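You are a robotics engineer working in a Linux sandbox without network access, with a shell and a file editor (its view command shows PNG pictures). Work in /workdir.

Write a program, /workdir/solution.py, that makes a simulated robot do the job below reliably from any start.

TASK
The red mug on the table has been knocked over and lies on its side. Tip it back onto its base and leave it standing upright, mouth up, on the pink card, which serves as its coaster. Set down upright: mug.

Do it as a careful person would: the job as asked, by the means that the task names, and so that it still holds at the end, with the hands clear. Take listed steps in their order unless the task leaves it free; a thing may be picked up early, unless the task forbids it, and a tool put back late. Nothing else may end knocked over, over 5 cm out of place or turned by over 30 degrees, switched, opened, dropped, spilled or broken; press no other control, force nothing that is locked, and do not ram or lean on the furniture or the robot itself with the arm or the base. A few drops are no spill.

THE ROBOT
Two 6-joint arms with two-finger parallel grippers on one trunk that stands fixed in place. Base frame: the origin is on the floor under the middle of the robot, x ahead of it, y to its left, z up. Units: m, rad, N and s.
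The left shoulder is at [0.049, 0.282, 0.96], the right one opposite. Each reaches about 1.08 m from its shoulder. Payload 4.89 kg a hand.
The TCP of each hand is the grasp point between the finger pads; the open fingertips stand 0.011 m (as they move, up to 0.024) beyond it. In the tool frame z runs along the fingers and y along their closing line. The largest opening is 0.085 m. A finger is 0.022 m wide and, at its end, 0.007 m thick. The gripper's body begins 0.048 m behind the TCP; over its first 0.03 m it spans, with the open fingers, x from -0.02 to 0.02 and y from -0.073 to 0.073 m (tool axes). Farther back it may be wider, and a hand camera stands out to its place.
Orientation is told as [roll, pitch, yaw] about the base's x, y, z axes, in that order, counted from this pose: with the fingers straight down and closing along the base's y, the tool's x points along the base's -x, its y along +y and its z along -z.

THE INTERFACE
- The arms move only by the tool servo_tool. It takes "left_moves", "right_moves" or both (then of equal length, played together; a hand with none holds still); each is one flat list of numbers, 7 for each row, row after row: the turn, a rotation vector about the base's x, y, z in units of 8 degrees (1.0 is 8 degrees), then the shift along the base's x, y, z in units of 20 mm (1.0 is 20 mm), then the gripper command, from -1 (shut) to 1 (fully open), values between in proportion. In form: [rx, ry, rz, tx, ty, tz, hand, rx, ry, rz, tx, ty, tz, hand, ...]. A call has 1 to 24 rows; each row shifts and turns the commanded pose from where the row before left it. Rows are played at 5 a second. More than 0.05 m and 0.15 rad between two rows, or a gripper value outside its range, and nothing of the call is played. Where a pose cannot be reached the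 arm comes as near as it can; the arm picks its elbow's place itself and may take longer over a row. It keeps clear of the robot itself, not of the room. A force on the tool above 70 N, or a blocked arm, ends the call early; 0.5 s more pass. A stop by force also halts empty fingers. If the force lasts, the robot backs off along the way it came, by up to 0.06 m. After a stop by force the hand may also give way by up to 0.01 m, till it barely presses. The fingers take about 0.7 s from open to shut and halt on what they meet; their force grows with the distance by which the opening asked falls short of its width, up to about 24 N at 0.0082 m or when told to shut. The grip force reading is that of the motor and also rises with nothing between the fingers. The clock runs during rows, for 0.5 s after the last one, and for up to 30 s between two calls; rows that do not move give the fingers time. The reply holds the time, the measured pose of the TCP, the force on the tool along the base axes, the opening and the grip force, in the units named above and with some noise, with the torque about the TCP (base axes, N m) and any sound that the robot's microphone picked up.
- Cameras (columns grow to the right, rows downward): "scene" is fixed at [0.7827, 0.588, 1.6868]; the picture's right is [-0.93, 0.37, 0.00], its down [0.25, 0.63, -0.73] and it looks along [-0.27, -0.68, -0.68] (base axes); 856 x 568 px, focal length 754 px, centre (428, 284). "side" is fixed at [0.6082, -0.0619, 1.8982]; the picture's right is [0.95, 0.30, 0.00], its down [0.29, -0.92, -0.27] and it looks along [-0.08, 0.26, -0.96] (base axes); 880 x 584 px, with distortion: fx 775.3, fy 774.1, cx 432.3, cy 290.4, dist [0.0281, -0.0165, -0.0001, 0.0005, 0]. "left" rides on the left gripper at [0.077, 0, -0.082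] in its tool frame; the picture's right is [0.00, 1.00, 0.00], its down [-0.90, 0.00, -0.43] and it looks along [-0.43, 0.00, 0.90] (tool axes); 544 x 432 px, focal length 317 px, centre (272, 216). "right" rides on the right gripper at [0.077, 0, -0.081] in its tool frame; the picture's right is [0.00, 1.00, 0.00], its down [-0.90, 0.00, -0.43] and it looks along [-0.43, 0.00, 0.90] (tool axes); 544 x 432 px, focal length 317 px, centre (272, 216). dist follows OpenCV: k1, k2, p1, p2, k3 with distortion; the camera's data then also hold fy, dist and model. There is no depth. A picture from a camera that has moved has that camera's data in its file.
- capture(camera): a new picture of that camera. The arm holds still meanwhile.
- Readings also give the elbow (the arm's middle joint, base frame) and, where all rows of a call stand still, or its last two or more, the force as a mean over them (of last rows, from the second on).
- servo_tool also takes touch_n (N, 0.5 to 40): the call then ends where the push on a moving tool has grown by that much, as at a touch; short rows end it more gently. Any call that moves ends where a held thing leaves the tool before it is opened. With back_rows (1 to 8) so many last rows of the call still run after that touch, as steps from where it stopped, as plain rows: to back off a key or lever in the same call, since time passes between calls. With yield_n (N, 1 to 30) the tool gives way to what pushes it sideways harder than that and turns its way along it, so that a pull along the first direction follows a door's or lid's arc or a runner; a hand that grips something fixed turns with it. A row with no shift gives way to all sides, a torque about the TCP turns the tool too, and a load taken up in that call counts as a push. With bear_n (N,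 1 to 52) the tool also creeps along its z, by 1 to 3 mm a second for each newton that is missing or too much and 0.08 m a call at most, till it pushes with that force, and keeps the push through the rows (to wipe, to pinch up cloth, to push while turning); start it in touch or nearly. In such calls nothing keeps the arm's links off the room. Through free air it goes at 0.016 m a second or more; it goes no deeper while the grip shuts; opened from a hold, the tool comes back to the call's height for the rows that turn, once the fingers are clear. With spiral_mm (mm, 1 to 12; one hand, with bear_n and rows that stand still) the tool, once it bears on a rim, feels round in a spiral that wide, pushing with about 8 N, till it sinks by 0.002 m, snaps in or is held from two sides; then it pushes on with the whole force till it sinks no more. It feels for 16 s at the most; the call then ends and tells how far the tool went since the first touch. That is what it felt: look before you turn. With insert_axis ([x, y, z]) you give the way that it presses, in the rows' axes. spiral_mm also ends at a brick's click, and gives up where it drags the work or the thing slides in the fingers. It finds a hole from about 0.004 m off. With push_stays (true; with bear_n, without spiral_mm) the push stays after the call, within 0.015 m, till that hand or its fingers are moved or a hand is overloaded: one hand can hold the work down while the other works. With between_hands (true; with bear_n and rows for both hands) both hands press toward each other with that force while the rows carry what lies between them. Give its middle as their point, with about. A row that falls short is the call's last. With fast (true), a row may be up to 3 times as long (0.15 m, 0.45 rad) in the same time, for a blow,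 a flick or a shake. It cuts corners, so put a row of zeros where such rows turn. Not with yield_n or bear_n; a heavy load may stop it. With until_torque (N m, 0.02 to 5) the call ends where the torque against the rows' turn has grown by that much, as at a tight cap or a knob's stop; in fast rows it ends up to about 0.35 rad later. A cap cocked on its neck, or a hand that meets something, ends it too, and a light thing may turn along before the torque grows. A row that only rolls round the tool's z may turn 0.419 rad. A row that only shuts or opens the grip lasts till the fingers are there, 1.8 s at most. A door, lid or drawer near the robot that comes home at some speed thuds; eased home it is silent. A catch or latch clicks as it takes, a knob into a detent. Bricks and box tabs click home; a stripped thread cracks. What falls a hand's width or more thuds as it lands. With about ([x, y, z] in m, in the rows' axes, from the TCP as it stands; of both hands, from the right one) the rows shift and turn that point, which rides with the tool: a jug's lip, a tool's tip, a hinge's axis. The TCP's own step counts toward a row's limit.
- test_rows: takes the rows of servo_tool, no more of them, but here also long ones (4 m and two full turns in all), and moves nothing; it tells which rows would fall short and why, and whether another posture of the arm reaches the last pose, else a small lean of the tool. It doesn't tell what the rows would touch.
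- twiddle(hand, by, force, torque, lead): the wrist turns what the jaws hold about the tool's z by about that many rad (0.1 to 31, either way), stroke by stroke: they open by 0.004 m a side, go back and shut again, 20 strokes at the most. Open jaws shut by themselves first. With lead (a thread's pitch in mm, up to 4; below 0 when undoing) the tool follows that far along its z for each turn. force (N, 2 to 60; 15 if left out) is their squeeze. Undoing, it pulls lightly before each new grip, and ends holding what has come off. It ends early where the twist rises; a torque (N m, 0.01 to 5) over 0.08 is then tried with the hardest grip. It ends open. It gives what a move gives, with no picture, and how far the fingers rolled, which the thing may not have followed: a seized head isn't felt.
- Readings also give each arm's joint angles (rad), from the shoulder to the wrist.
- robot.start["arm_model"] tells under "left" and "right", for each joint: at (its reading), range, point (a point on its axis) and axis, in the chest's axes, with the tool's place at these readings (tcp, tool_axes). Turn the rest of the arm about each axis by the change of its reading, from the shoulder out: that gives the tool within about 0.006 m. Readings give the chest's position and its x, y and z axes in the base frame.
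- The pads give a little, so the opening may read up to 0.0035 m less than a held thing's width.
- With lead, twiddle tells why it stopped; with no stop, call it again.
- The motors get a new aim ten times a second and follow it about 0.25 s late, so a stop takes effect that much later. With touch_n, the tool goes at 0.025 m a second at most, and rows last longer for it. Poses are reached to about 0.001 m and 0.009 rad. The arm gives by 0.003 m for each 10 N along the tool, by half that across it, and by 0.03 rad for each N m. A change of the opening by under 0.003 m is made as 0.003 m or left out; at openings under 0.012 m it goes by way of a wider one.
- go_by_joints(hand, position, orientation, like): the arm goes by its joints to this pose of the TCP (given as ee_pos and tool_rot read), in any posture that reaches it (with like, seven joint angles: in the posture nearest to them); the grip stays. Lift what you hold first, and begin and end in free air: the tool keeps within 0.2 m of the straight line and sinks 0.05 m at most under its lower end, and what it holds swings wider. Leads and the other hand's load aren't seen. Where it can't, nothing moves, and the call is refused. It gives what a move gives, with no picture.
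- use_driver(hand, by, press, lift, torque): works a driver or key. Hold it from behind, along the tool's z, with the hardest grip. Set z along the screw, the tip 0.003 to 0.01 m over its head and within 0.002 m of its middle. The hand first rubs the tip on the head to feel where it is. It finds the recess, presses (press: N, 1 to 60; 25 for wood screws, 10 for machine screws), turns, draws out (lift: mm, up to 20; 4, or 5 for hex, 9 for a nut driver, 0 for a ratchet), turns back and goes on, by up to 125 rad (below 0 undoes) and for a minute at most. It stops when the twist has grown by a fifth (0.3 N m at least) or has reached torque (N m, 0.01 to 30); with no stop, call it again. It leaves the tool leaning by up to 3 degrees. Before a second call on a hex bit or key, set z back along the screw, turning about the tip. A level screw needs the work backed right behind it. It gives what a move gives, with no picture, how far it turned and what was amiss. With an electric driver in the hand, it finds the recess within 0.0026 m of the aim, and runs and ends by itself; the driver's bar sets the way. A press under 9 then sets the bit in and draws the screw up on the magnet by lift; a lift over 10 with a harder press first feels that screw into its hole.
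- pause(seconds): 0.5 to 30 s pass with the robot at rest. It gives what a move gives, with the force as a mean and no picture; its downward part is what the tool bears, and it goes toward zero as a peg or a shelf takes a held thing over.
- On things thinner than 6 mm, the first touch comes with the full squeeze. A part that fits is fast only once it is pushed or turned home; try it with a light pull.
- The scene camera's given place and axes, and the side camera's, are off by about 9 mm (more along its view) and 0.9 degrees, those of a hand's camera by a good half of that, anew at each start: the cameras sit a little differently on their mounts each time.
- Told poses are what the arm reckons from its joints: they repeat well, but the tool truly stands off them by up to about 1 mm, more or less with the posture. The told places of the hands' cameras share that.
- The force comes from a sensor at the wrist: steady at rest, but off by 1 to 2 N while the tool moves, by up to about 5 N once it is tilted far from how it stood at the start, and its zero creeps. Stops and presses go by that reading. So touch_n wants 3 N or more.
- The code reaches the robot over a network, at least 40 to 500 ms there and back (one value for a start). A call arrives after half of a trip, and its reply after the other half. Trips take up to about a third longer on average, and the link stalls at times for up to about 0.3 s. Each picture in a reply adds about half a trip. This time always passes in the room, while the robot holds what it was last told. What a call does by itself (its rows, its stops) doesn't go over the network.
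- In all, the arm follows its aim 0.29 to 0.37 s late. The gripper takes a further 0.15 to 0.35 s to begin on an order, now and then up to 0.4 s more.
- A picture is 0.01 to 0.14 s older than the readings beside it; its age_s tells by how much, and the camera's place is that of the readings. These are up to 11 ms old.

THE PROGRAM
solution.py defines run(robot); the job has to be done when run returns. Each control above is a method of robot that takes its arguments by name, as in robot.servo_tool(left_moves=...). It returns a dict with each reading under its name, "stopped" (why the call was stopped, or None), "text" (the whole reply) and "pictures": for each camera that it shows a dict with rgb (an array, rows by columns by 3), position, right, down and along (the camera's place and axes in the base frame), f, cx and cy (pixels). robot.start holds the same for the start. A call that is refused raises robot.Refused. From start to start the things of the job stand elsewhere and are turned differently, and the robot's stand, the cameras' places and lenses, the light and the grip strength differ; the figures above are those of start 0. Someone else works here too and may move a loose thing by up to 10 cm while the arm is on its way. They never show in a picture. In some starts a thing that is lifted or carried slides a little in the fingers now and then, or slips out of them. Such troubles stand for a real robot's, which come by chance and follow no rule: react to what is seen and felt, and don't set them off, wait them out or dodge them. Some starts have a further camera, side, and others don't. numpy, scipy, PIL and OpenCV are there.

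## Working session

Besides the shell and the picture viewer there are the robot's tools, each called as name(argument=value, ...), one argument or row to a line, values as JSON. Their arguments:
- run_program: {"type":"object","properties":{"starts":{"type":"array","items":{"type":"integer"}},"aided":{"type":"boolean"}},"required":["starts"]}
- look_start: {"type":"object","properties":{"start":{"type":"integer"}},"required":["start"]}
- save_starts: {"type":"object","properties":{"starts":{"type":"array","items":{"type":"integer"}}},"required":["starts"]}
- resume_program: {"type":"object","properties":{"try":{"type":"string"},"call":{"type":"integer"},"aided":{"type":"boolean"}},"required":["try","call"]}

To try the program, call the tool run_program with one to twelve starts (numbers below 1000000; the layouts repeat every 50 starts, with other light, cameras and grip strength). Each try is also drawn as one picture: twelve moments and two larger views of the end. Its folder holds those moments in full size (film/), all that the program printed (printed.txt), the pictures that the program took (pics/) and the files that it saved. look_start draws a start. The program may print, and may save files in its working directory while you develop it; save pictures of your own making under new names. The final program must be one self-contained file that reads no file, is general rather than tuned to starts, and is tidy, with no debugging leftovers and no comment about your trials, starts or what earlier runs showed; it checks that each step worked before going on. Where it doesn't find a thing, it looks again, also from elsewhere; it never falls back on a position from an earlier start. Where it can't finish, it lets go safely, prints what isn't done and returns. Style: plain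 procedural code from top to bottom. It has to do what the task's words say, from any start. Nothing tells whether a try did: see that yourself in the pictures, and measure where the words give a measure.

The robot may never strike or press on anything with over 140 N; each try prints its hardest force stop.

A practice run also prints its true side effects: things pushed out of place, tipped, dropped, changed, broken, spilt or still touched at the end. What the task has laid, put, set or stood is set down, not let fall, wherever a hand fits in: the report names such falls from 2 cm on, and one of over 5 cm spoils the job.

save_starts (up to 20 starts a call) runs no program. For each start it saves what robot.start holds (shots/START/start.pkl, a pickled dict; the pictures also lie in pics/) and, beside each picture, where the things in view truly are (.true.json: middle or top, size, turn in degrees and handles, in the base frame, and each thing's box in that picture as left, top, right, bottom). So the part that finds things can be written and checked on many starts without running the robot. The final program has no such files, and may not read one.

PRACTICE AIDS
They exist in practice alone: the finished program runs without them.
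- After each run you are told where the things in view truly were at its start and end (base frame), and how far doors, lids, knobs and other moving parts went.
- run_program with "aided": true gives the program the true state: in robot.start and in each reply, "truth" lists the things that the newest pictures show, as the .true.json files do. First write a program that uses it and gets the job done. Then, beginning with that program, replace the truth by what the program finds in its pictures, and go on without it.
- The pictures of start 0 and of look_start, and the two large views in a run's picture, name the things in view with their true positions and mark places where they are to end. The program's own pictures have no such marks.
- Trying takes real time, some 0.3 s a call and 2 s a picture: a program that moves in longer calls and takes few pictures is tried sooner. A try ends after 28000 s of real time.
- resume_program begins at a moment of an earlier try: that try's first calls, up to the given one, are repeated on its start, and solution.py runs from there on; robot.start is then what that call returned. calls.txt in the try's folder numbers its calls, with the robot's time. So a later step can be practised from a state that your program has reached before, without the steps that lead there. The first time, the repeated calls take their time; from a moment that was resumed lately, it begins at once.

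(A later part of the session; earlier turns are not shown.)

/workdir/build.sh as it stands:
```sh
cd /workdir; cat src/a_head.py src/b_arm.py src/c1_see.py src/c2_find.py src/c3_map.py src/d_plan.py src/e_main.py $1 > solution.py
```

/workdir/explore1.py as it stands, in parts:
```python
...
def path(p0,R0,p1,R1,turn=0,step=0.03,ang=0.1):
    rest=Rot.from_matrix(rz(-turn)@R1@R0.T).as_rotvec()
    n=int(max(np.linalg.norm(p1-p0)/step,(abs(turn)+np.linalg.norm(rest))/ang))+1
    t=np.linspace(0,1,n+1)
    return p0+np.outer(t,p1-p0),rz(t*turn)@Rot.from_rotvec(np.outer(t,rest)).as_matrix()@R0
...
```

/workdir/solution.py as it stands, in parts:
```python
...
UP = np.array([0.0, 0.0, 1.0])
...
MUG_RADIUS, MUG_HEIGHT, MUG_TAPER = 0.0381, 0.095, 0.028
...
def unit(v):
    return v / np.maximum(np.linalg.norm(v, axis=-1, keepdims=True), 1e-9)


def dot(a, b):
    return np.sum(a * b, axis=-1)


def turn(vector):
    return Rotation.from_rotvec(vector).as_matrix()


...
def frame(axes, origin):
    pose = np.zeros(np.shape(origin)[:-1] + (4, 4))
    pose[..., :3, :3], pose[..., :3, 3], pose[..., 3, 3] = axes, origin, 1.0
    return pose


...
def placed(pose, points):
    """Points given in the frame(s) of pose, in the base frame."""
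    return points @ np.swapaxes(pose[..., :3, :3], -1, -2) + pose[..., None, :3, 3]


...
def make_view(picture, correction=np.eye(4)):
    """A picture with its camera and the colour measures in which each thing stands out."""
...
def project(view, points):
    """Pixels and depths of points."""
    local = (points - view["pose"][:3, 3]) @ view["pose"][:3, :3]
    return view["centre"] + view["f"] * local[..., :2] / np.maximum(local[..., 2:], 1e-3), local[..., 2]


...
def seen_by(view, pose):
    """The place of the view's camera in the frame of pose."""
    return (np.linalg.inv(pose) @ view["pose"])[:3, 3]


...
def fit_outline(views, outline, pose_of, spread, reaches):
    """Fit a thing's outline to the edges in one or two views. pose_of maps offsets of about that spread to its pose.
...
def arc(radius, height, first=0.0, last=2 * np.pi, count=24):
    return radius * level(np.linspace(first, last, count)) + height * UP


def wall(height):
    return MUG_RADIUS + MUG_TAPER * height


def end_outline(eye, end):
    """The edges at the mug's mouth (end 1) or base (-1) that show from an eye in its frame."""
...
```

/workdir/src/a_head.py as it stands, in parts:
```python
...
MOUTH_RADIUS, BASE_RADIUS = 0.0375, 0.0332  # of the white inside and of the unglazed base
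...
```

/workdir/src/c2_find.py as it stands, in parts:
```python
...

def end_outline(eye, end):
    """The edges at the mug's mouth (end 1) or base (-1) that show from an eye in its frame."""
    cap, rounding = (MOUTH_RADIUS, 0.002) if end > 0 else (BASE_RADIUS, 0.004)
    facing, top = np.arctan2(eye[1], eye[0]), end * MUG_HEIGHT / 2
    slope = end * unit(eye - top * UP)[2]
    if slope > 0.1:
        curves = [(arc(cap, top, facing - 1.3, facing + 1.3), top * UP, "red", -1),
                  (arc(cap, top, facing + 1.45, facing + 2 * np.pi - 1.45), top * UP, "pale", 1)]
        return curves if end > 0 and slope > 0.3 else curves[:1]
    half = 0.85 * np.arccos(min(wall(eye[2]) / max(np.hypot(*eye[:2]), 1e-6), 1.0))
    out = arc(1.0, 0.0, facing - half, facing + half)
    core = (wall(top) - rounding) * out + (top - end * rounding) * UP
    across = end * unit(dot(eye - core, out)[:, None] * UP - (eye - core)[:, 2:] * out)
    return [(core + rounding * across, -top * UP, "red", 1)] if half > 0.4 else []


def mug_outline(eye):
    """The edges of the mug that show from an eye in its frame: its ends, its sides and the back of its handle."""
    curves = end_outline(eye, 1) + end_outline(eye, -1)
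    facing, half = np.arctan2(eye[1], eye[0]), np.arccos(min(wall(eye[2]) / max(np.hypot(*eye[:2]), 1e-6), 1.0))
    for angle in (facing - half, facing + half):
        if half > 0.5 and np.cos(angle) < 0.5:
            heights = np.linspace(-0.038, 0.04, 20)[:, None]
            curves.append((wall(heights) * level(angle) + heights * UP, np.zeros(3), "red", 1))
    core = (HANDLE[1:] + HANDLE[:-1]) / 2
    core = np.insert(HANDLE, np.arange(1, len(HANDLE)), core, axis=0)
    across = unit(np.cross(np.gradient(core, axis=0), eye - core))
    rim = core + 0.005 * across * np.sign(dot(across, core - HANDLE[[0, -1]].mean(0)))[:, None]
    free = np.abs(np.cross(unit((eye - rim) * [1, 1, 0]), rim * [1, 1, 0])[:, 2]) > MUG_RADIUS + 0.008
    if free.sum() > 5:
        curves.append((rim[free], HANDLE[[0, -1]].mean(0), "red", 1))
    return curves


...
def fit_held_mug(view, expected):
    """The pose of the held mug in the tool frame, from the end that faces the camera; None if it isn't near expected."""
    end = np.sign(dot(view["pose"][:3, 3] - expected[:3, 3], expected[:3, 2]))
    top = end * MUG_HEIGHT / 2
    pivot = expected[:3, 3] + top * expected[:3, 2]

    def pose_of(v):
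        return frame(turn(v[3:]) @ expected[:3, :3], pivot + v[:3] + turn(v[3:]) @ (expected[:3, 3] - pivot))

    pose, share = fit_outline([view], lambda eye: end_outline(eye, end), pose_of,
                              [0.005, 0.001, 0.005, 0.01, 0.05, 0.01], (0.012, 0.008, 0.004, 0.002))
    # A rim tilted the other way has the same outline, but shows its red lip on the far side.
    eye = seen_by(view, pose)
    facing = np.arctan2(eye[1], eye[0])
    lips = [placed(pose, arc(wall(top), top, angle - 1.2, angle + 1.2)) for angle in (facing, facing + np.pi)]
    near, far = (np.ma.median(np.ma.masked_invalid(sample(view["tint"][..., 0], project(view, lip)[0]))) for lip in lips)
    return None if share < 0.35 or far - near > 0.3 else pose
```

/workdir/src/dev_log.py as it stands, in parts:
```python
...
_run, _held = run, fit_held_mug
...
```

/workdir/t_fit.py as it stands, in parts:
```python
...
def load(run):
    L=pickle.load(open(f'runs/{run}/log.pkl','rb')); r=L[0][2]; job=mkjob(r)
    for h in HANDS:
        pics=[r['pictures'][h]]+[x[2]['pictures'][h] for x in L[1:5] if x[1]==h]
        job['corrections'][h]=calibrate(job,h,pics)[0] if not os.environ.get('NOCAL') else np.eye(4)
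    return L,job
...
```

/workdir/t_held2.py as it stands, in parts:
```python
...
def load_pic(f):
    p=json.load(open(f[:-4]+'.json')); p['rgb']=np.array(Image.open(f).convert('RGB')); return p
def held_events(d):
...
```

View /workdir/view/m.png

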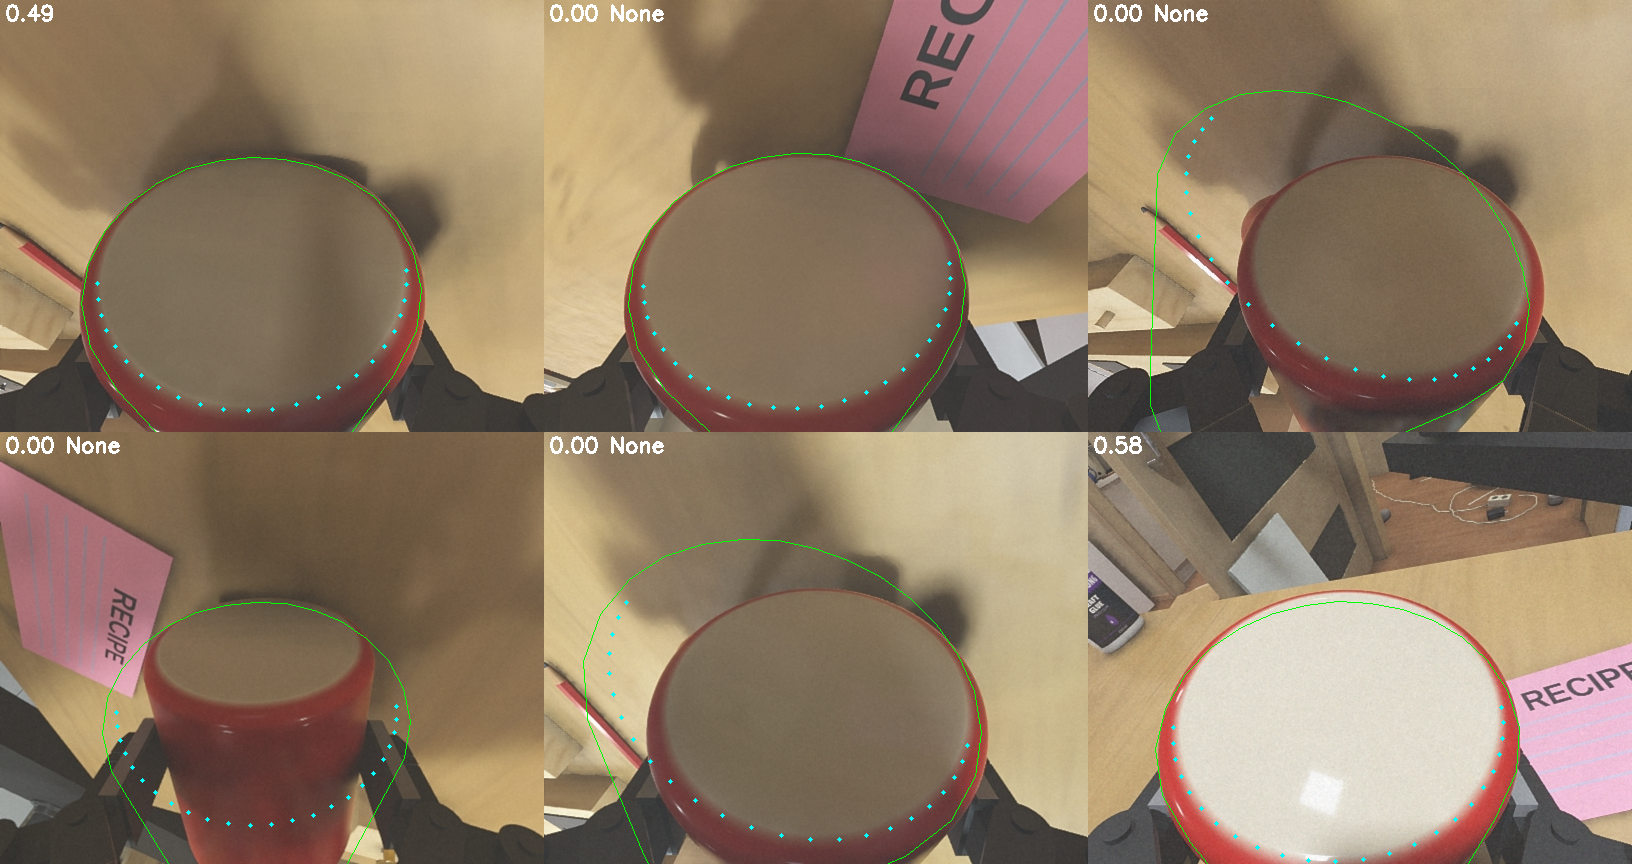

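```bash
cd /workdir && cat > t_held6.py <<'EOF'
from t_held2 import *
from solution import *
def rounded_edge(eye,end,first,last):
    top,rounding=end*MUG_HEIGHT/2,0.002 if end>0 else 0.004
    out=arc(1.0,0.0,first,last)
    core=(wall(top)-rounding)*out+(top-end*rounding)*UP
    across=unit(dot(eye-core,out)[:,None]*UP-(eye-core)[:,2:]*out)
    return core+rounding*across*np.sign(dot(across,out+end*UP))[:,None], top*UP*0.9,"red",1
def held_outline(eye,end):
    facing=np.arctan2(eye[1],eye[0])
    return end_outline(eye,end)+([rounded_edge(eye,end,facing+1.0,facing+2*np.pi-1.0)] if end<0 or BOTH else [])
BOTH=False
def small(p,k):
    if k==1: return p
    return dict(p,rgb=cv2.resize(p['rgb'],None,fx=1/k,fy=1/k,interpolation=cv2.INTER_AREA),f=p['f']/k,cx=p['cx']/k,cy=p['cy']/k)
def rawfit(view,expected):
    end=np.sign(S.dot(view["pose"][:3,3]-expected[:3,3],expected[:3,2])); top=end*S.MUG_HEIGHT/2
    pivot=expected[:3,3]+top*expected[:3,2]
    pose_of=lambda v:S.frame(S.turn(v[3:])@expected[:3,:3],pivot+v[:3]+S.turn(v[3:])@(expected[:3,3]-pivot))
    return (*S.fit_outline([view],lambda eye:held_outline(eye,end),pose_of,[0.005,0.001,0.005,0.01,0.05,0.01],(0.012,0.008,0.004,0.002)),end)
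def desc(pose):
    g=np.linalg.inv(pose); return -np.dot(g[:2,3],unit(g[:2,2]))*1000,g[2,3]*1000,np.degrees(np.arcsin(-g[2,2])),pose[1,3]*1000
if __name__=='__main__':
  for k in (1,2):
    print('scale',k); ims=[]
    for d,ks in (('012_start54',[0,6]),('012_start55',[1]),('012_start57',[8]),('012_start59',[2]),('012_start50',[9])):
        H=list(held_events('runs/'+d)); s=''; cur=None; prev=None
        for n,(job,hand,f,pose,exp,tool) in enumerate(H):
            if prev is None or np.abs(prev-exp).max()>1e-6: cur=exp
            prev=pose
            p=load_pic(f); view=S.make_view(small(p,k)); view['pose']=job['mounts'][hand]@job['corrections'][hand]
            q,share,end=rawfit(view,cur)
            if end>0: continue
            cur=q; s+=' (%.0f %.0f %.0f y%.0f|%.2f)'%(*desc(q),share)
            if n in ks:
                im=p['rgb'].copy()
                for c in held_outline(S.seen_by(view,q),end):
                    for r in S.project(view,S.placed(q,c[0]))[0]: cv2.circle(im,tuple(map(int,r*k)),2,(0,255,255),-1)
                ims.append(im)
        print(d,s)
  Image.fromarray(np.vstack([np.hstack(ims[:3]),np.hstack(ims[3:])])).save('view/m.png')
EOF
python t_held6.py
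```

```text
scale 1
012_start54  (-1 -3 -20 y0|0.57) (-0 -3 -20 y0|0.57) (-1 -3 -19 y0|0.61) (-0 -3 -20 y0|0.66) (-0 -3 -20 y0|0.63) (-0 -3 -20 y0|0.59) (-1 -2 -19 y0|0.50)
012_start55  (-2 -2 -20 y-0|0.60) (-1 -2 -20 y-0|0.63)
012_start57  (-3 -1 -15 y-0|0.63) (-3 -1 -15 y-0|0.66) (-3 -1 -15 y-0|0.70) (-3 -1 -15 y-0|0.70) (-3 -1 -15 y-0|0.72) (-3 -1 -15 y-0|0.68) (-3 -1 -14 y-0|0.53) (-3 -1 -15 y-0|0.63) (5 0 -40 y1|0.00)
012_start59  (0 -3 -19 y-0|0.61) (0 -3 -19 y-0|0.66) (1 -3 -19 y-0|0.59)
012_start50  (-2 -0 -15 y0|0.56) (-1 -1 -16 y0|0.58) (-1 -1 -16 y0|0.51) (-2 -1 -15 y0|0.62) (-2 -0 -16 y-0|0.67) (-2 -1 -16 y-0|0.65) (-2 -1 -17 y0|0.73) (-0 -6 -19 y-0|0.68) (-0 -6 -20 y-0|0.73) (-0 -6 -20 y-0|0.76) (-0 -6 -19 y-0|0.73) (-0 -6 -19 y-0|0.70) (0 -7 -19 y-0|0.64) (-0 -6 -19 y0|0.68) (-0 -6 -19 y0|0.58)
scale 2
012_start54  (-0 -3 -20 y0|0.80) (-0 -3 -20 y0|0.87) (0 -3 -20 y0|0.89) (0 -3 -20 y0|0.90) (0 -3 -20 y0|0.89) (0 -3 -20 y0|0.87) (0 -3 -20 y0|0.87)
012_start55  (-1 -2 -20 y-0|0.87) (-1 -2 -20 y-0|0.87)
012_start57  (-3 -1 -15 y-0|0.87) (-3 -1 -15 y-0|0.92) (-3 -1 -15 y-0|0.90) (-2 -1 -16 y-0|0.90) (-3 -1 -16 y-0|0.90) (-3 -1 -15 y-0|0.90) (-3 -1 -15 y-0|0.90) (-2 -1 -16 y-0|0.90) (-7 2 -16 y-3|0.00)
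012_start59  (1 -3 -19 y-0|0.81) (1 -3 -19 y-0|0.89) (1 -3 -20 y-0|0.87)
012_start50  (-2 -0 -16 y-0|0.70) (-1 -1 -16 y-0|0.82) (-1 -1 -16 y-0|0.77) (-1 -1 -16 y0|0.76) (-2 -0 -16 y0|0.82) (-1 -0 -16 y-0|0.84) (-1 -1 -17 y0|0.91) (0 -6 -20 y-0|0.85) (0 -6 -20 y-0|0.89) (0 -6 -20 y-0|0.88) (0 -6 -20 y-0|0.87) (0 -6 -20 y-0|0.83) (0 -6 -19 y-0|0.85) (0 -6 -19 y-0|0.88) (0 -6 -19 y-0|0.87)
```

View /workdir/view/m.png

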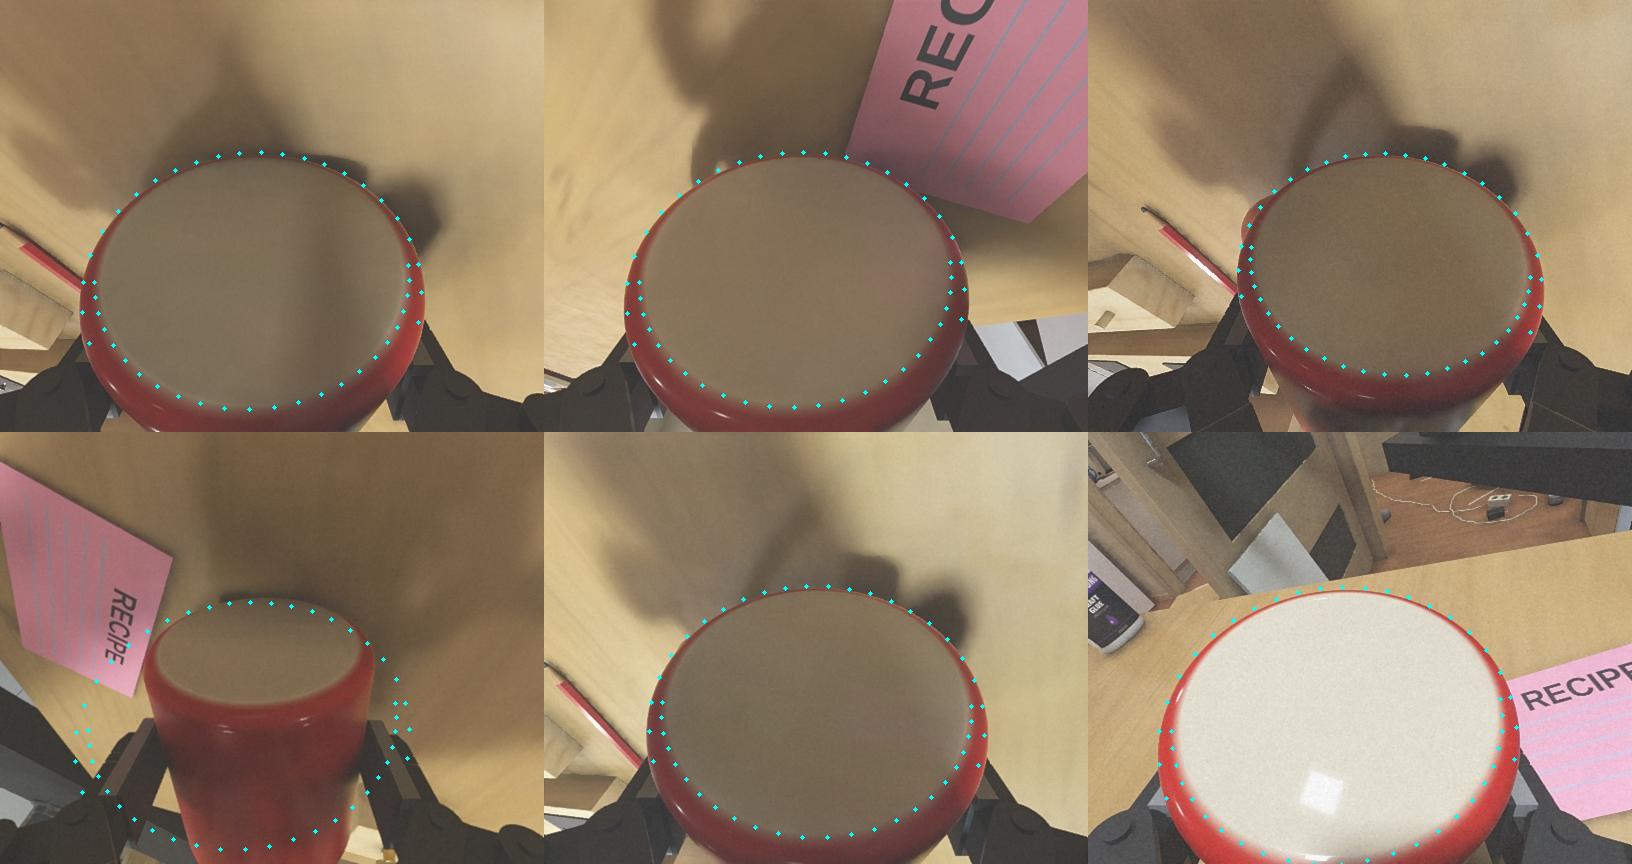

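```bash
cd /workdir && cat > t_held7.py <<'EOF'
import t_held6 as T
from t_held6 import *
data=[(d[5:],[(job,hand,load_pic(f),pose,exp) for job,hand,f,pose,exp,tool in held_events(d)]) for d in sorted(glob.glob('runs/01[01]*'))]
for k,both in ((1,False),(2,False),(2,True)):
    T.BOTH=both; print('scale',k,both); out=''
    for d,H in data:
        sh=[];ds=[]
        for job,hand,p,pose,exp in H:
            view=S.make_view(small(p,k)); view['pose']=job['mounts'][hand]@job['corrections'][hand]
            q,share,end=rawfit(view,exp); sh.append(share); ds.append(desc(q))
        ds=np.array(ds); sh=np.array(sh)
        out+=' %s %.2f/%.2f j%.1f sl%.0f;'%(d[9:],np.sort(sh)[0],np.sort(sh)[1],np.median(np.abs(np.diff(ds[:,2]))),ds[0,2])
    print(out)
EOF
python t_held7.py
```

```text
scale 1 False
 1 0.62/0.72 j0.2 sl13; 2 0.67/0.69 j0.2 sl13; 3 0.63/0.64 j0.2 sl13; 4 0.65/0.76 j0.1 sl13; 10 0.73/0.78 j0.2 sl13; 11 0.65/0.70 j0.1 sl13; 12 0.72/0.76 j0.1 sl14; 13 0.15/0.62 j0.2 sl13; 14 0.77/0.78 j0.1 sl13; 15 0.60/0.64 j0.1 sl13; 16 0.63/0.63 j0.7 sl13; 5 0.78/0.90 j0.2 sl13; 6 0.64/0.76 j0.1 sl13; 7 0.62/0.66 j0.1 sl13; 8 0.50/0.73 j0.2 sl13; 9 0.54/0.64 j0.1 sl13;
scale 2 False
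 1 0.66/0.75 j0.2 sl14; 2 0.72/0.74 j0.5 sl13; 3 0.65/0.72 j0.3 sl15; 4 0.66/0.79 j0.2 sl13; 10 0.68/0.80 j0.2 sl16; 11 0.65/0.70 j0.1 sl14; 12 0.74/0.84 j0.1 sl15; 13 0.23/0.67 j0.2 sl14; 14 0.83/0.85 j0.1 sl13; 15 0.65/0.74 j0.3 sl13; 16 0.66/0.72 j1.2 sl14; 5 0.79/0.86 j0.3 sl14; 6 0.66/0.77 j0.2 sl14; 7 0.64/0.68 j0.2 sl14; 8 0.66/0.82 j0.2 sl14; 9 0.61/0.75 j0.1 sl15;
scale 2 True
 1 0.58/0.62 j0.2 sl15; 2 0.60/0.63 j0.2 sl14; 3 0.58/0.60 j0.2 sl15; 4 0.57/0.67 j0.1 sl14; 10 0.60/0.65 j0.1 sl16; 11 0.57/0.59 j0.1 sl15; 12 0.62/0.67 j0.1 sl15; 13 0.18/0.60 j0.2 sl14; 14 0.68/0.70 j0.1 sl13; 15 0.58/0.59 j0.3 sl14; 16 0.57/0.58 j1.9 sl15; 5 0.65/0.67 j0.2 sl14; 6 0.59/0.62 j0.3 sl14; 7 0.56/0.58 j0.2 sl15; 8 0.60/0.65 j0.2 sl15; 9 0.53/0.57 j0.1 sl15;
```

```bash
cd /workdir && python - <<'EOF'
def sub(f,a,b):
    s=open(f).read(); assert s.count(a)==1,(f,a,s.count(a)); open(f,'w').write(s.replace(a,b))
f='src/c2_find.py'
s=open(f).read()
i,j=s.index('def end_outline('),s.index('def mug_outline(')
s=s[:i]+'''def bearings(eye):
    """The heading of an eye in the mug's frame, and how far round the wall it sees to either side."""
    return np.arctan2(eye[1], eye[0]), np.arccos(min(wall(eye[2]) / max(np.hypot(*eye[:2]), 1e-6), 1.0))


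def rounded_edge(eye, end, first, last):
    """The silhouette of the rounded edge at the mug's mouth (end 1) or base (-1), between two headings."""
    top, rounding, out = end * MUG_HEIGHT / 2, 0.002 if end > 0 else 0.004, arc(1.0, 0.0, first, last)
    core = (wall(top) - rounding) * out + (top - end * rounding) * UP
    across = unit(dot(eye - core, out)[:, None] * UP - (eye - core)[:, 2:] * out)
    return core + rounding * across * np.sign(dot(across, out + end * UP))[:, None]


def end_outline(eye, end):
    """The edges at one end of the mug that show from an eye in its frame."""
    cap, top = MOUTH_RADIUS if end > 0 else BASE_RADIUS, end * MUG_HEIGHT / 2
    (facing, half), slope = bearings(eye), end * unit(eye - top * UP)[2]
    if slope > 0.1:
        curves = [(arc(cap, top, facing - 1.3, facing + 1.3), top * UP, "red", -1),
                  (arc(cap, top, facing + 1.45, facing + 2 * np.pi - 1.45), top * UP, "pale", 1)]
        return curves if end > 0 and slope > 0.3 else curves[:1]
    if half < 0.47:
        return []
    return [(rounded_edge(eye, end, facing - 0.85 * half, facing + 0.85 * half), -top * UP, "red", 1)]


'''+s[j:]
open(f,'w').write(s)
sub(f,"    facing, half = np.arctan2(eye[1], eye[0]), np.arccos(min(wall(eye[2]) / max(np.hypot(*eye[:2]), 1e-6), 1.0))\n    for angle","    facing, half = bearings(eye)\n    for angle")
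sub(f,'''    pose, share = fit_outline([view], lambda eye: end_outline(eye, end), pose_of,
                              [0.005, 0.001, 0.005, 0.01, 0.05, 0.01], (0.012, 0.008, 0.004, 0.002))
''','''    def outline(eye):
        first = bearings(eye)[0] + 1.0
        far_side = (rounded_edge(eye, end, first, first + 2 * np.pi - 2.0), top * UP, "red", 1)
        return end_outline(eye, end) + ([far_side] if end < 0 else [])

    pose, share = fit_outline([view], outline, pose_of, [0.005, 0.001, 0.005, 0.01, 0.05, 0.01], (0.012, 0.008, 0.004, 0.002))
''')
sub(f,'''    eye = seen_by(view, pose)
    facing = np.arctan2(eye[1], eye[0])
''','''    facing = bearings(seen_by(view, pose))[0]
''')
EOF
cat src/dev_log.py src/dev_scr.py > /tmp/tail.py; echo "KINDS=['far']" >> /tmp/tail.py; bash build.sh /tmp/tail.py; python - <<'EOF'
import sys; sys.path.insert(0,'/workdir')
from t_held2 import *
for d in sorted(glob.glob('runs/012*')):
    s=''; prev=None
    for job,hand,f,pose,exp,tool in held_events(d):
        if prev is None or np.abs(prev-exp).max()>1e-6: cur=exp
        prev=pose
        view=S.make_view(load_pic(f)); view['pose']=job['mounts'][hand]@job['corrections'][hand]
        cur=S._held(view,cur); s+='N' if cur is None else '.'
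        if cur is None: prev=None
    print(d,s)
EOF
```

```text
runs/012_start50 .........................
runs/012_start51 ............
runs/012_start54 ................
runs/012_start55 ..............
runs/012_start56 .............
runs/012_start57 ........N........
runs/012_start58 ...............
runs/012_start59 ................
```

run_program(
  starts=[60,61,62,63,64,69],
  aided=true,
)

```text
start 60: the program ran to its end; ended at 188 s after 145 calls; force stops 0; side effects: none; picture: runs/013_start60/film.png
truly, at the start (base frame, m): mug middle [0.783, 0.019, 0.851], turned -73.0 degrees; job card top [0.416, 0.109, 0.822], turned 101.0 degrees; pronged insert middle [0.615, -0.05, 0.856], slid to 0.0 (shut 0.0, open 0.009); leg block middle [0.615, -0.05, 0.835], turned 135.0 degrees
truly, at the end (base frame, m): mug middle [0.426, 0.125, 0.87], turned 49.0 degrees; job card top [0.416, 0.109, 0.822], turned 101.0 degrees; job card middle [0.416, 0.109, 0.821], turned -74.0 degrees; pronged insert middle [0.615, -0.05, 0.856], slid to 0.0 (shut 0.0, open 0.009); leg block middle [0.615, -0.05, 0.835], turned 135.0 degrees
truly, parts that move: pronged insert slides from 0 (shut) to 9 (open) mm: 0 at the start, 0 to 0 on the way, 0 at the end; third standing dowel slides from 0 (shut) to 12 (open) mm: 0 at the start, 0 to 0 on the way, 0 at the end; second rail bolt slides from 0 (shut) to 6 (open) mm: 0 at the start, 0 to 0 on the way, 0 at the end; second standing dowel slides from 0 (shut) to 12 (open) mm: 0 at the start, 0 to 0 on the way, 0 at the end; fourth bottom nail slides from 0 (shut) to 12 (open) mm: 0 at the start, 0 to 0 on the way, 0 at the end; first rail bolt slides from 0 (shut) to 6 (open) mm: 0 at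 the start, 0 to 0 on the way, 0 at the end; first standing dowel slides from 0 (shut) to 12 (open) mm: 0 at the start, 0 to 0 on the way, 0 at the end
SCENARIO far [ 0.83  -0.043  0.859] axis -4 True
Done: the mug stands upright on the card, 2 mm from its middle.

start 61: the program ran to its end; ended at 209 s after 130 calls; force stops 0; side effects: none; picture: runs/013_start61/film.png
truly, at the start (base frame, m): mug middle [0.783, 0.019, 0.851], turned -73.0 degrees; job card top [0.535, 0.173, 0.822], turned 72.0 degrees
truly, at the end (base frame, m): mug middle [0.517, 0.169, 0.87], turned -171.0 degrees; job card top [0.535, 0.173, 0.822], turned 72.0 degrees; pronged insert middle [0.615, -0.05, 0.856], slid to 0.0 (shut 0.0, open 0.009); leg block middle [0.615, -0.05, 0.835], turned 135.0 degrees; job card middle [0.535, 0.173, 0.821], turned -103.0 degrees
truly, parts that move: pronged insert slides from 0 (shut) to 9 (open) mm: 0 at the start, 0 to 0 on the way, 0 at the end; third standing dowel slides from 0 (shut) to 12 (open) mm: 0 at the start, 0 to 0 on the way, 0 at the end; second standing dowel slides from 0 (shut) to 12 (open) mm: 0 at the start, 0 to 0 on the way, 0 at the end; second rail bolt slides from 0 (shut) to 6 (open) mm: 0 at the start, 0 to 0 on the way, 0 at the end
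SCENARIO far [0.827 0.096 0.86 ] axis -66 True
Done: the mug stands upright on the card, 1 mm from its middle.

start 62: the program ran to its end; ended at 160 s after 107 calls; force stops 0; side effects: none; picture: runs/013_start62/film.png
truly, at the start (base frame, m): mug middle [0.819, -0.016, 0.851], turned -73.0 degrees; job card top [0.664, 0.09, 0.822], turned -18.0 degrees; pronged insert middle [0.651, -0.085, 0.856], slid to 0.0 (shut 0.0, open 0.009); glue bottle middle [0.767, -0.364, 0.907], turned -145.0 degrees; leg block middle [0.651, -0.085, 0.835], turned 135.0 degrees
truly, at the end (base frame, m): mug middle [0.644, 0.09, 0.87], turned 169.0 degrees; job card top [0.664, 0.09, 0.822], turned -18.0 degrees; pronged insert middle [0.651, -0.085, 0.856], slid to 0.0 (shut 0.0, open 0.009); leg block middle [0.651, -0.085, 0.835], turned 135.0 degrees; job card middle [0.664, 0.09, 0.821], turned 167.0 degrees; glue bottle middle [0.767, -0.364, 0.907], turned -145.0 degrees
truly, parts that move: pronged insert slides from 0 (shut) to 9 (open) mm: 0 at the start, 0 to 0 on the way, 0 at the end; third standing dowel slides from 0 (shut) to 12 (open) mm: 0 at the start, 0 to 0 on the way, 0 at the end; second rail bolt slides from 0 (shut) to 6 (open) mm: 0 at the start, 0 to 0 on the way, 0 at the end
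SCENARIO far [0.867 0.048 0.859] axis 61 True
Done: the mug stands upright on the card, 4 mm from its middle.

start 63: the program ran to its end; ended at 139 s after 103 calls; force stops 0; side effects: none; picture: runs/013_start63/film.png
truly, at the start (base frame, m): mug middle [0.783, 0.019, 0.851], turned -73.0 degrees; job card top [0.424, 0.069, 0.822], turned 117.0 degrees; glue bottle middle [0.732, -0.329, 0.907], turned -145.0 degrees; pronged insert middle [0.615, -0.05, 0.856], slid to 0.0 (shut 0.0, open 0.009); leg block middle [0.615, -0.05, 0.835], turned 135.0 degrees; job card middle [0.424, 0.069, 0.821], turned -58.0 degrees
truly, at the end (base frame, m): mug middle [0.433, 0.081, 0.87], turned 49.0 degrees; job card top [0.424, 0.069, 0.822], turned 117.0 degrees; job card middle [0.424, 0.069, 0.821], turned -58.0 degrees; pronged insert middle [0.615, -0.05, 0.856], slid to 0.0 (shut 0.0, open 0.009); leg block middle [0.615, -0.05, 0.835], turned 135.0 degrees
truly, parts that move: pronged insert slides from 0 (shut) to 9 (open) mm: 0 at the start, 0 to 0 on the way, 0 at the end; third standing dowel slides from 0 (shut) to 12 (open) mm: 0 at the start, 0 to 0 on the way, 0 at the end; second standing dowel slides from 0 (shut) to 12 (open) mm: 0 at the start, 0 to 0 on the way, 0 at the end; second rail bolt slides from 0 (shut) to 6 (open) mm: 0 at the start, 0 to 0 on the way, 0 at the end
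SCENARIO far [0.837 0.11  0.862] axis 36 True
The mug slipped.
Done: the mug stands upright on the card, 3 mm from its middle.

start 64: the program ran to its end; ended at 202 s after 139 calls; force stops 0; side effects: none; picture: runs/013_start64/film.png
truly, at the start (base frame, m): mug middle [0.783, 0.019, 0.851], turned -73.0 degrees; job card top [0.508, 0.016, 0.822], turned -7.0 degrees
truly, at the end (base frame, m): mug middle [0.507, 0.034, 0.87], turned 80.0 degrees; job card top [0.508, 0.016, 0.822], turned -6.0 degrees; pronged insert middle [0.615, -0.05, 0.856], slid to 0.0 (shut 0.0, open 0.009); leg block middle [0.615, -0.05, 0.835], turned 135.0 degrees; job card middle [0.508, 0.016, 0.821], turned 179.0 degrees; glue bottle middle [0.732, -0.329, 0.907], turned -145.0 degrees
truly, parts that move: pronged insert slides from 0 (shut) to 9 (open) mm: 0 at the start, 0 to 0 on the way, 0 at the end; third standing dowel slides from 0 (shut) to 12 (open) mm: 0 at the start, 0 to 0 on the way, 0 at the end; second standing dowel slides from 0 (shut) to 12 (open) mm: 0 at the start, 0 to 0 on the way, 0 at the end; second rail bolt slides from 0 (shut) to 6 (open) mm: 0 at the start, 0 to 0 on the way, 0 at the end; fourth bottom nail slides from 0 (shut) to 12 (open) mm: 0 at the start, 0 to 0 on the way, 0 at the end; first standing dowel slides from 0 (shut) to 12 (open) mm: 0 at the start, 0 to 0 on the way, 0 at the end
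SCENARIO far [ 0.819 -0.008  0.859] axis -26 True
Done: the mug stands upright on the card, 4 mm from its middle.

start 69: the program ran to its end; ended at 139 s after 114 calls; force stops 0; side effects: none; picture: runs/013_start69/film.png
truly, at the start (base frame, m): mug middle [0.819, 0.055, 0.851], turned -73.0 degrees; job card top [0.525, -0.078, 0.822], turned 141.0 degrees
truly, at the end (base frame, m): mug middle [0.505, -0.078, 0.87], turned 175.0 degrees; job card top [0.525, -0.078, 0.822], turned 141.0 degrees; pronged insert middle [0.651, -0.014, 0.856], slid to 0.0 (shut 0.0, open 0.009); job card middle [0.525, -0.078, 0.821], turned -34.0 degrees; leg block middle [0.651, -0.014, 0.835], turned 135.0 degrees; glue bottle middle [0.767, -0.293, 0.907], turned -145.0 degrees
truly, parts that move: pronged insert slides from 0 (shut) to 9 (open) mm: 0 at the start, 0 to 0 on the way, 0 at the end; third standing dowel slides from 0 (shut) to 12 (open) mm: 0 at the start, 0 to 0 on the way, 0 at the end; second standing dowel slides from 0 (shut) to 12 (open) mm: 0 at the start, 0 to 0 on the way, 0 at the end; second rail bolt slides from 0 (shut) to 6 (open) mm: 0 at the start, 0 to 0 on the way, 0 at the end; fourth bottom nail slides from 0 (shut) to 12 (open) mm: 0 at the start, 0 to 0 on the way, 0 at the end; first standing dowel slides from 0 (shut) to 12 (open) mm: 0 at the start, 0 to 0 on the way, 0 at the end
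SCENARIO far [0.888 0.017 0.857] axis 54 True
The mug is as low as the hand can take it.
Done: the mug stands upright on the card, 2 mm from its middle.
```

```bash
cd /workdir && python ev2.py 013; python ev.py 013_start69 40 110 | grep -v '^   held' | cut -c1-170 | tail -42 | head -34; python t_maps.py 013
```

```text
013_start60  [0.78 0.04 up0] |Pl (t88: sh -1.1 ax -2.3 sl -20)... touch z0.8572 [0.83 -0.04 up0] |Pr (t88: sh -1.5 ax -0.9 sl -20).... touch z0.8567 [0.70 0.07 up0] |Pl (t91: sh -1.8 ax 5.8 sl 13)...... (t34: sh -0.2 ax 6.6 sl 17). (t5: sh -0.2 ax 9.2 sl 18). (t1: sh -1.6 ax 14.6 sl 17) touch z0.8873 [0.41 0.11 up1]
013_start61  [0.78 0.04 up0] |Pl (t89: sh -2.0 ax -1.5 sl -15)..... touch z0.8565 [0.83 0.09 up0] |Pl (t88: sh -1.6 ax -1.9 sl -20).. touch z0.8574 [0.77 0.14 up0] |Pl (t90: sh -1.3 ax 5.1 sl 13)...... touch z0.8769 [0.53 0.17 up1]
013_start62  [0.81 -0.00 up0] |Pl (t90: sh -0.4 ax 3.7 sl 14)... touch z0.8617 [0.87 0.05 up0] |Pl (t91: sh -0.1 ax 1.7 sl 13). (t87: sh 2.9 ax 0.5 sl 17) (t101: sh -3.1 ax 2.8 sl 10) (t87: sh -0.1 ax 2.2 sl 14)...... touch z0.8740 [0.66 0.09 up1]
013_start63  [0.78 0.03 up0] |Pl (t90: sh -1.2 ax 5.3 sl 13). None@28 touch z0.8809 [0.81 0.06 up0] |Pl (t90: sh -1.9 ax 4.1 sl 13). (t86: sh 0.4 ax 3.6 sl 19)... (t41: sh 3.7 ax 5.7 sl 27)... touch z0.8796 [0.42 0.07 up1]
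013_start64  [0.78 0.04 up0] |Pl (t88: sh -1.9 ax -1.1 sl -20)... touch z0.8572 [0.82 -0.01 up0] |Pl (t88: sh -2.8 ax -1.3 sl -15)... touch z0.8559 [0.77 -0.07 up0] |Pr (t90: sh 4.5 ax 8.1 sl 23).......... touch z0.8809 [0.50 0.02 up1]
013_start69  [0.81 0.07 up0] |Pl (t88: sh -0.8 ax -0.4 sl -20)... touch z0.8652 touch z0.8652 touch z0.8650 [0.89 0.02 up0] |Pl (t90: sh 1.2 ax 5.4 sl 19)............ touch z0.8774 [0.52 -0.08 up1]
40 61.4 r [ 0.771 -0.134  1.147] F [ 0.8 -0.5 -1.2] T [0.14 0.1  0.06] w 0.0852 g 0.0   
42 63.0 r [ 0.771 -0.075  1.148] F [ 0.9 -1.3 -1.2] T [0.24 0.11 0.06] w 0.0852 g 0.1   
   find mug (array([0.8904, 0.0176, 0.8588]), 'up 0.03') table 0.8194
44 67.5 r [ 0.464 -0.289  1.144] F [ 0.5 -0.9 -1.1] T [0.17 0.1  0.02] w 0.0852 g 0.0   
46 69.1 r [ 0.463 -0.23   1.144] F [ 0.2 -0.7 -1. ] T [0.17 0.02 0.  ] w 0.0852 g 0.0   
48 72.3 l [0.464 0.14  1.144] F [ 0.5 -0.7  0.4] T [ 0.06  0.08 -0.04] w 0.0852 g 0.0   
50 74.0 l [0.464 0.078 1.144] F [-0.6 -0.2  0.4] T [-0.02 -0.08  0.03] w 0.0852 g 0.1   
   find card (array([ 0.5227, -0.0791,  0.821 ]), 'up 1.00') table 0.8190
   plan left slant 20 az -129 tcp [0. 0. 4.] goal [ 0.5227 -0.0791  0.8685] up 1.00 
52 77.2 r [ 0.508 -0.356  1.178] F [ 0.5 -1.7 -2. ] T [ 0.39  0.15 -0.01] w 0.0852 g 0.1   
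53 82.3 l [0.882 0.036 0.937] F [-0.1 -0.5  0.9] T [0.03 0.01 0.01] w 0.0852 g 0.0   
55 84.0 l [0.887 0.034 0.924] F [-1.3 -0.7  1.3] T [ 0.09 -0.16  0.08] w 0.0852 g 0.0   
56 88.0 l [0.896 0.023 0.861] F [-0.5 -0.1  1.2] T [ 0.04 -0.04  0.05] w 0.0852 g 0.1 {'touch_n': 5}  
57 89.9 l [0.896 0.023 0.861] F [-1.3 -0.2  1.9] T [ 0.24 -0.11  0.07] w 0.0775 g 43.3   
59 91.0 l [0.893 0.022 0.877] F [-0.7 -0.8 -2.7] T [ 0.11 -0.08  0.01] w 0.0775 g 42.9   
62 93.3 l [0.874 0.01  0.888] F [-0.2 -0.5 -2.4] T [ 0.08  0.01 -0.01] w 0.0775 g 42.7   
65 95.7 l [ 0.855 -0.003  0.895] F [-0.6 -0.2 -2.2] T [ 0.04 -0.05  0.01] w 0.0775 g 42.9   
68 97.9 l [ 0.836 -0.018  0.903] F [-0.3 -0.4 -2.5] T [ 0.04 -0.01  0.  ] w 0.0775 g 42.9   
71 100.1 l [ 0.817 -0.031  0.907] F [-0.7 -0.9 -2.9] T [ 0.09 -0.07  0.01] w 0.0775 g 42.6   
74 102.5 l [ 0.79  -0.052  0.908] F [ 0.  -0.9 -3. ] T [ 0.07  0.05 -0.01] w 0.0775 g 42.6   
77 104.6 l [ 0.764 -0.073  0.904] F [-0.3 -1.2 -2.8] T [ 0.1  -0.02 -0.04] w 0.0775 g 43.1   
80 107.1 l [ 0.731 -0.099  0.902] F [-0.1 -1.4 -3.2] T [ 0.03  0.03 -0.06] w 0.0775 g 42.7   
83 109.2 l [ 0.705 -0.12   0.898] F [ 0.6 -1.7 -2.8] T [ 0.08 -0.01 -0.19] w 0.0775 g 43.1   
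86 111.4 l [ 0.665 -0.133  0.891] F [ 1.5 -2.3 -2.7] T [ 0.07  0.02 -0.34] w 0.0775 g 42.6   
89 113.4 l [ 0.602 -0.108  0.891] F [ 0.7 -2.3 -2.8] T [ 0.06 -0.01 -0.25] w 0.0775 g 42.3   
92 115.6 l [ 0.523 -0.079  0.89 ] F [ 0.6 -2.4 -3.1] T [ 0.03  0.03 -0.23] w 0.0775 g 43.3   
95 116.7 l [ 0.524 -0.078  0.884] F [ 0.6 -2.5 -3.1] T [ 0.02  0.02 -0.23] w 0.0775 g 42.6   
96 118.5 l [ 0.524 -0.078  0.877] F [ 0.8 -1.8 -2.3] T [ 0.06 -0.02 -0.23] w 0.0775 g 42.9 {'touch_n': 4} ose now lies on the row's line, as far along as the tool got 
97 120.2 l [ 0.524 -0.078  0.878] F [ 0.4 -2.1  0.7] T [ 0.07 -0.04 -0.21] w 0.0852 g 0.2   
98 123.0 l [ 0.536 -0.063  0.955] F [ 0.7 -2.4 -0.4] T [-0.04  0.07 -0.27] w 0.0852 g 0.1   
99 127.1 l [0.476 0.132 1.149] F [-0.8 -1.2  0.3] T [ 0.1  -0.12  0.07] w 0.0852 g 0.2   
101 128.7 l [0.475 0.072 1.149] F [-0.8 -0.1  0.4] T [-0.03 -0.08  0.09] w 0.0852 g 0.1   
103 130.6 r [ 0.475 -0.288  1.149] F [ 0.5 -1.  -1.4] T [0.21 0.07 0.04] w 0.0852 g 0.2   
105 132.2 r [ 0.475 -0.227  1.149] F [ 0.7 -0.9 -1.5] T [0.22 0.09 0.05] w 0.0852 g 0.0   
```

View /workdir/view/m.png

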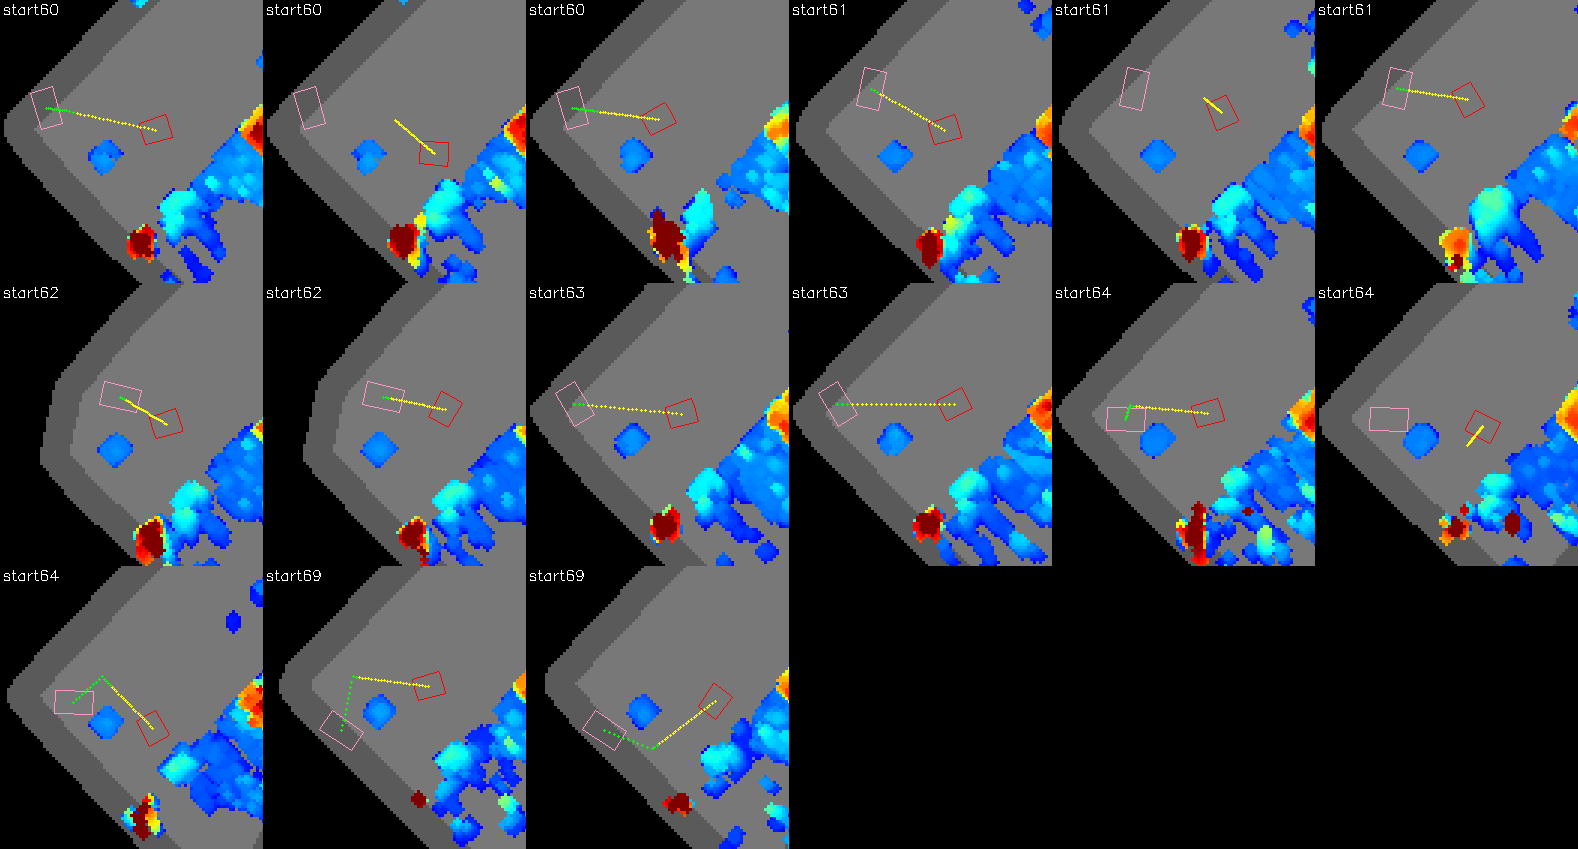

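```bash
cd /workdir && bash build.sh && awk 'length>120 {print FILENAME":"FNR": "$0}' src/[a-e]_*.py src/c[123]_*.py; python -m pyflakes solution.py 2>&1 | head; python - <<'EOF'
import re,ast,glob,pickle
s=open('/workdir/solution.py').read()
t=ast.parse(s)
names=[n.name for n in t.body if isinstance(n,ast.FunctionDef)]+[x.id for n in t.body if isinstance(n,ast.Assign) for tg in n.targets for x in ast.walk(tg) if isinstance(x,ast.Name)]
print('used once:',[n for n in names if len(re.findall(r'\b'+n+r'\b',s))<2])
for d in sorted(glob.glob('/workdir/runs/01[0-3]*')):
    j=[e for e in pickle.load(open(d+'/events.pkl','rb')) if e[0]=='map'][0][1]
    print(d[-7:].strip('_'),'%.2f %.2f'%(j['calibrated']['left'],j['calibrated']['right']),end='; ')
EOF
```

```text
src/d_plan.py:12: # Grips: slant of the fingers in degrees, and how far the TCP lies along the mug's axis and beyond it. The palm stays clear.
src/d_plan.py:32:     """The room at poses where the hand takes or leaves the mug, and on the way out of them; below 0 they are unusable."""
src/d_plan.py:34:     return np.min([posture_margin(arm, poses), posture_margin(arm, way_out(poses, 0.08)), 3 * clearance(job, hand, poses)], axis=0)
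src/d_plan.py:80:     near_edge = np.maximum(0.12 - job["inside"][map_index(paths[..., :3, 3])], 0) * np.hypot(paths[..., 0, 2], paths[..., 1, 2])
src/d_plan.py:129:                                    *(lying_pose(place + MUG_RADIUS * UP, heading, side) for side in (1, -1)))]).reshape(-1, 4, 4)
src/e_main.py:49:             views = [make_view(capture(job, camera)) for camera in job["robot"].start["pictures"] if camera not in HANDS]
src/e_main.py:147:         if elsewhere is not None or min(posture_margin(job["arms"][hand], poses).min(), clearance(job, hand, poses).min()) < -0.006:
src/e_main.py:216:     print(f"Not done: the mug {'stands' if upright else 'is not upright,'} {1000 * offset:.0f} mm from the middle of the card.")
src/c1_see.py:15:         matrix = np.array([[picture["f"], 0, picture["cx"]], [0, picture.get("fy", picture["f"]), picture["cy"]], [0, 0, 1]])
src/c1_see.py:94:         result = least_squares(errors, values, loss="soft_l1" if reach > 0.005 else "cauchy", x_scale="jac", max_nfev=12)
src/c1_see.py:115:         for first, last, count in (([FINGER_TOP, half + 0.0015, FINGER_TIP], [FINGER_TOP, half + 0.0055, FINGER_TIP], 10),
src/c1_see.py:143:         (0.012, -0.001, 0.012), (0.012, 0.009, 0.012), (0.012, 0.017, -0.002), (0.012, -0.001, -0.04), (0.02, 0.04, -0.035))])
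src/c2_find.py:107:     places = np.array([on_plane(eye, eye + line, table + MUG_RADIUS * (thing == "mug")) for eye, line in zip(eyes, lines)])
src/c2_find.py:167:     evidence = [from_above(view, np.clip((view["tint"][..., 0] - table_tint(view, np.r_[near[:2], table])[0] - 0.3) / 0.1, -1, 1),
src/c2_find.py:189:     guess = matches(evidence, [frame(turn(heading * UP), centre) for heading in np.radians(np.arange(0.0, 180.0, 6.0))], stencil)[0][1]
src/c2_find.py:194:     """The pose of the held mug in the tool frame, from the end that faces the camera; None if it isn't near expected."""
src/c2_find.py:207:     pose, share = fit_outline([view], outline, pose_of, [0.005, 0.001, 0.005, 0.01, 0.05, 0.01], (0.012, 0.008, 0.004, 0.002))
src/c2_find.py:211:     near, far = (np.ma.median(np.ma.masked_invalid(sample(view["tint"][..., 0], project(view, lip)[0]))) for lip in lips)
src/c3_map.py:46:                                     uniquenessRatio=10, speckleWindowSize=100, speckleRange=1, mode=cv2.STEREO_SGBM_MODE_HH)
src/c3_map.py:69:     job["inside"] = MAP_CELL * ndimage.distance_transform_edt(cv2.fillConvexPoly(np.zeros(heights.shape, np.uint8), top, 1))
python3.13: No module named pyflakes
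used once: ['run']
start1 0.96 0.96; start2 0.93 0.96; start3 0.94 0.97; start4 0.97 0.93; start10 0.97 0.96; start11 0.95 0.92; start12 0.95 0.93; start13 0.95 0.97; start14 0.94 0.95; start15 0.93 0.96; start16 0.96 0.97; start5 0.98 0.95; start6 0.93 0.96; start7 0.96 0.95; start8 0.93 0.96; start9 0.92 0.95; start50 0.93 0.96; start51 0.97 0.92; start54 0.93 0.94; start55 0.98 0.96; start56 0.96 0.94; start57 0.93 0.94; start58 0.97 0.94; start59 0.94 0.90; start60 0.95 0.96; start61 0.94 0.95; start62 0.95 0.95; start63 0.95 0.97; start64 0.91 0.96; start69 0.98 0.92; 
```

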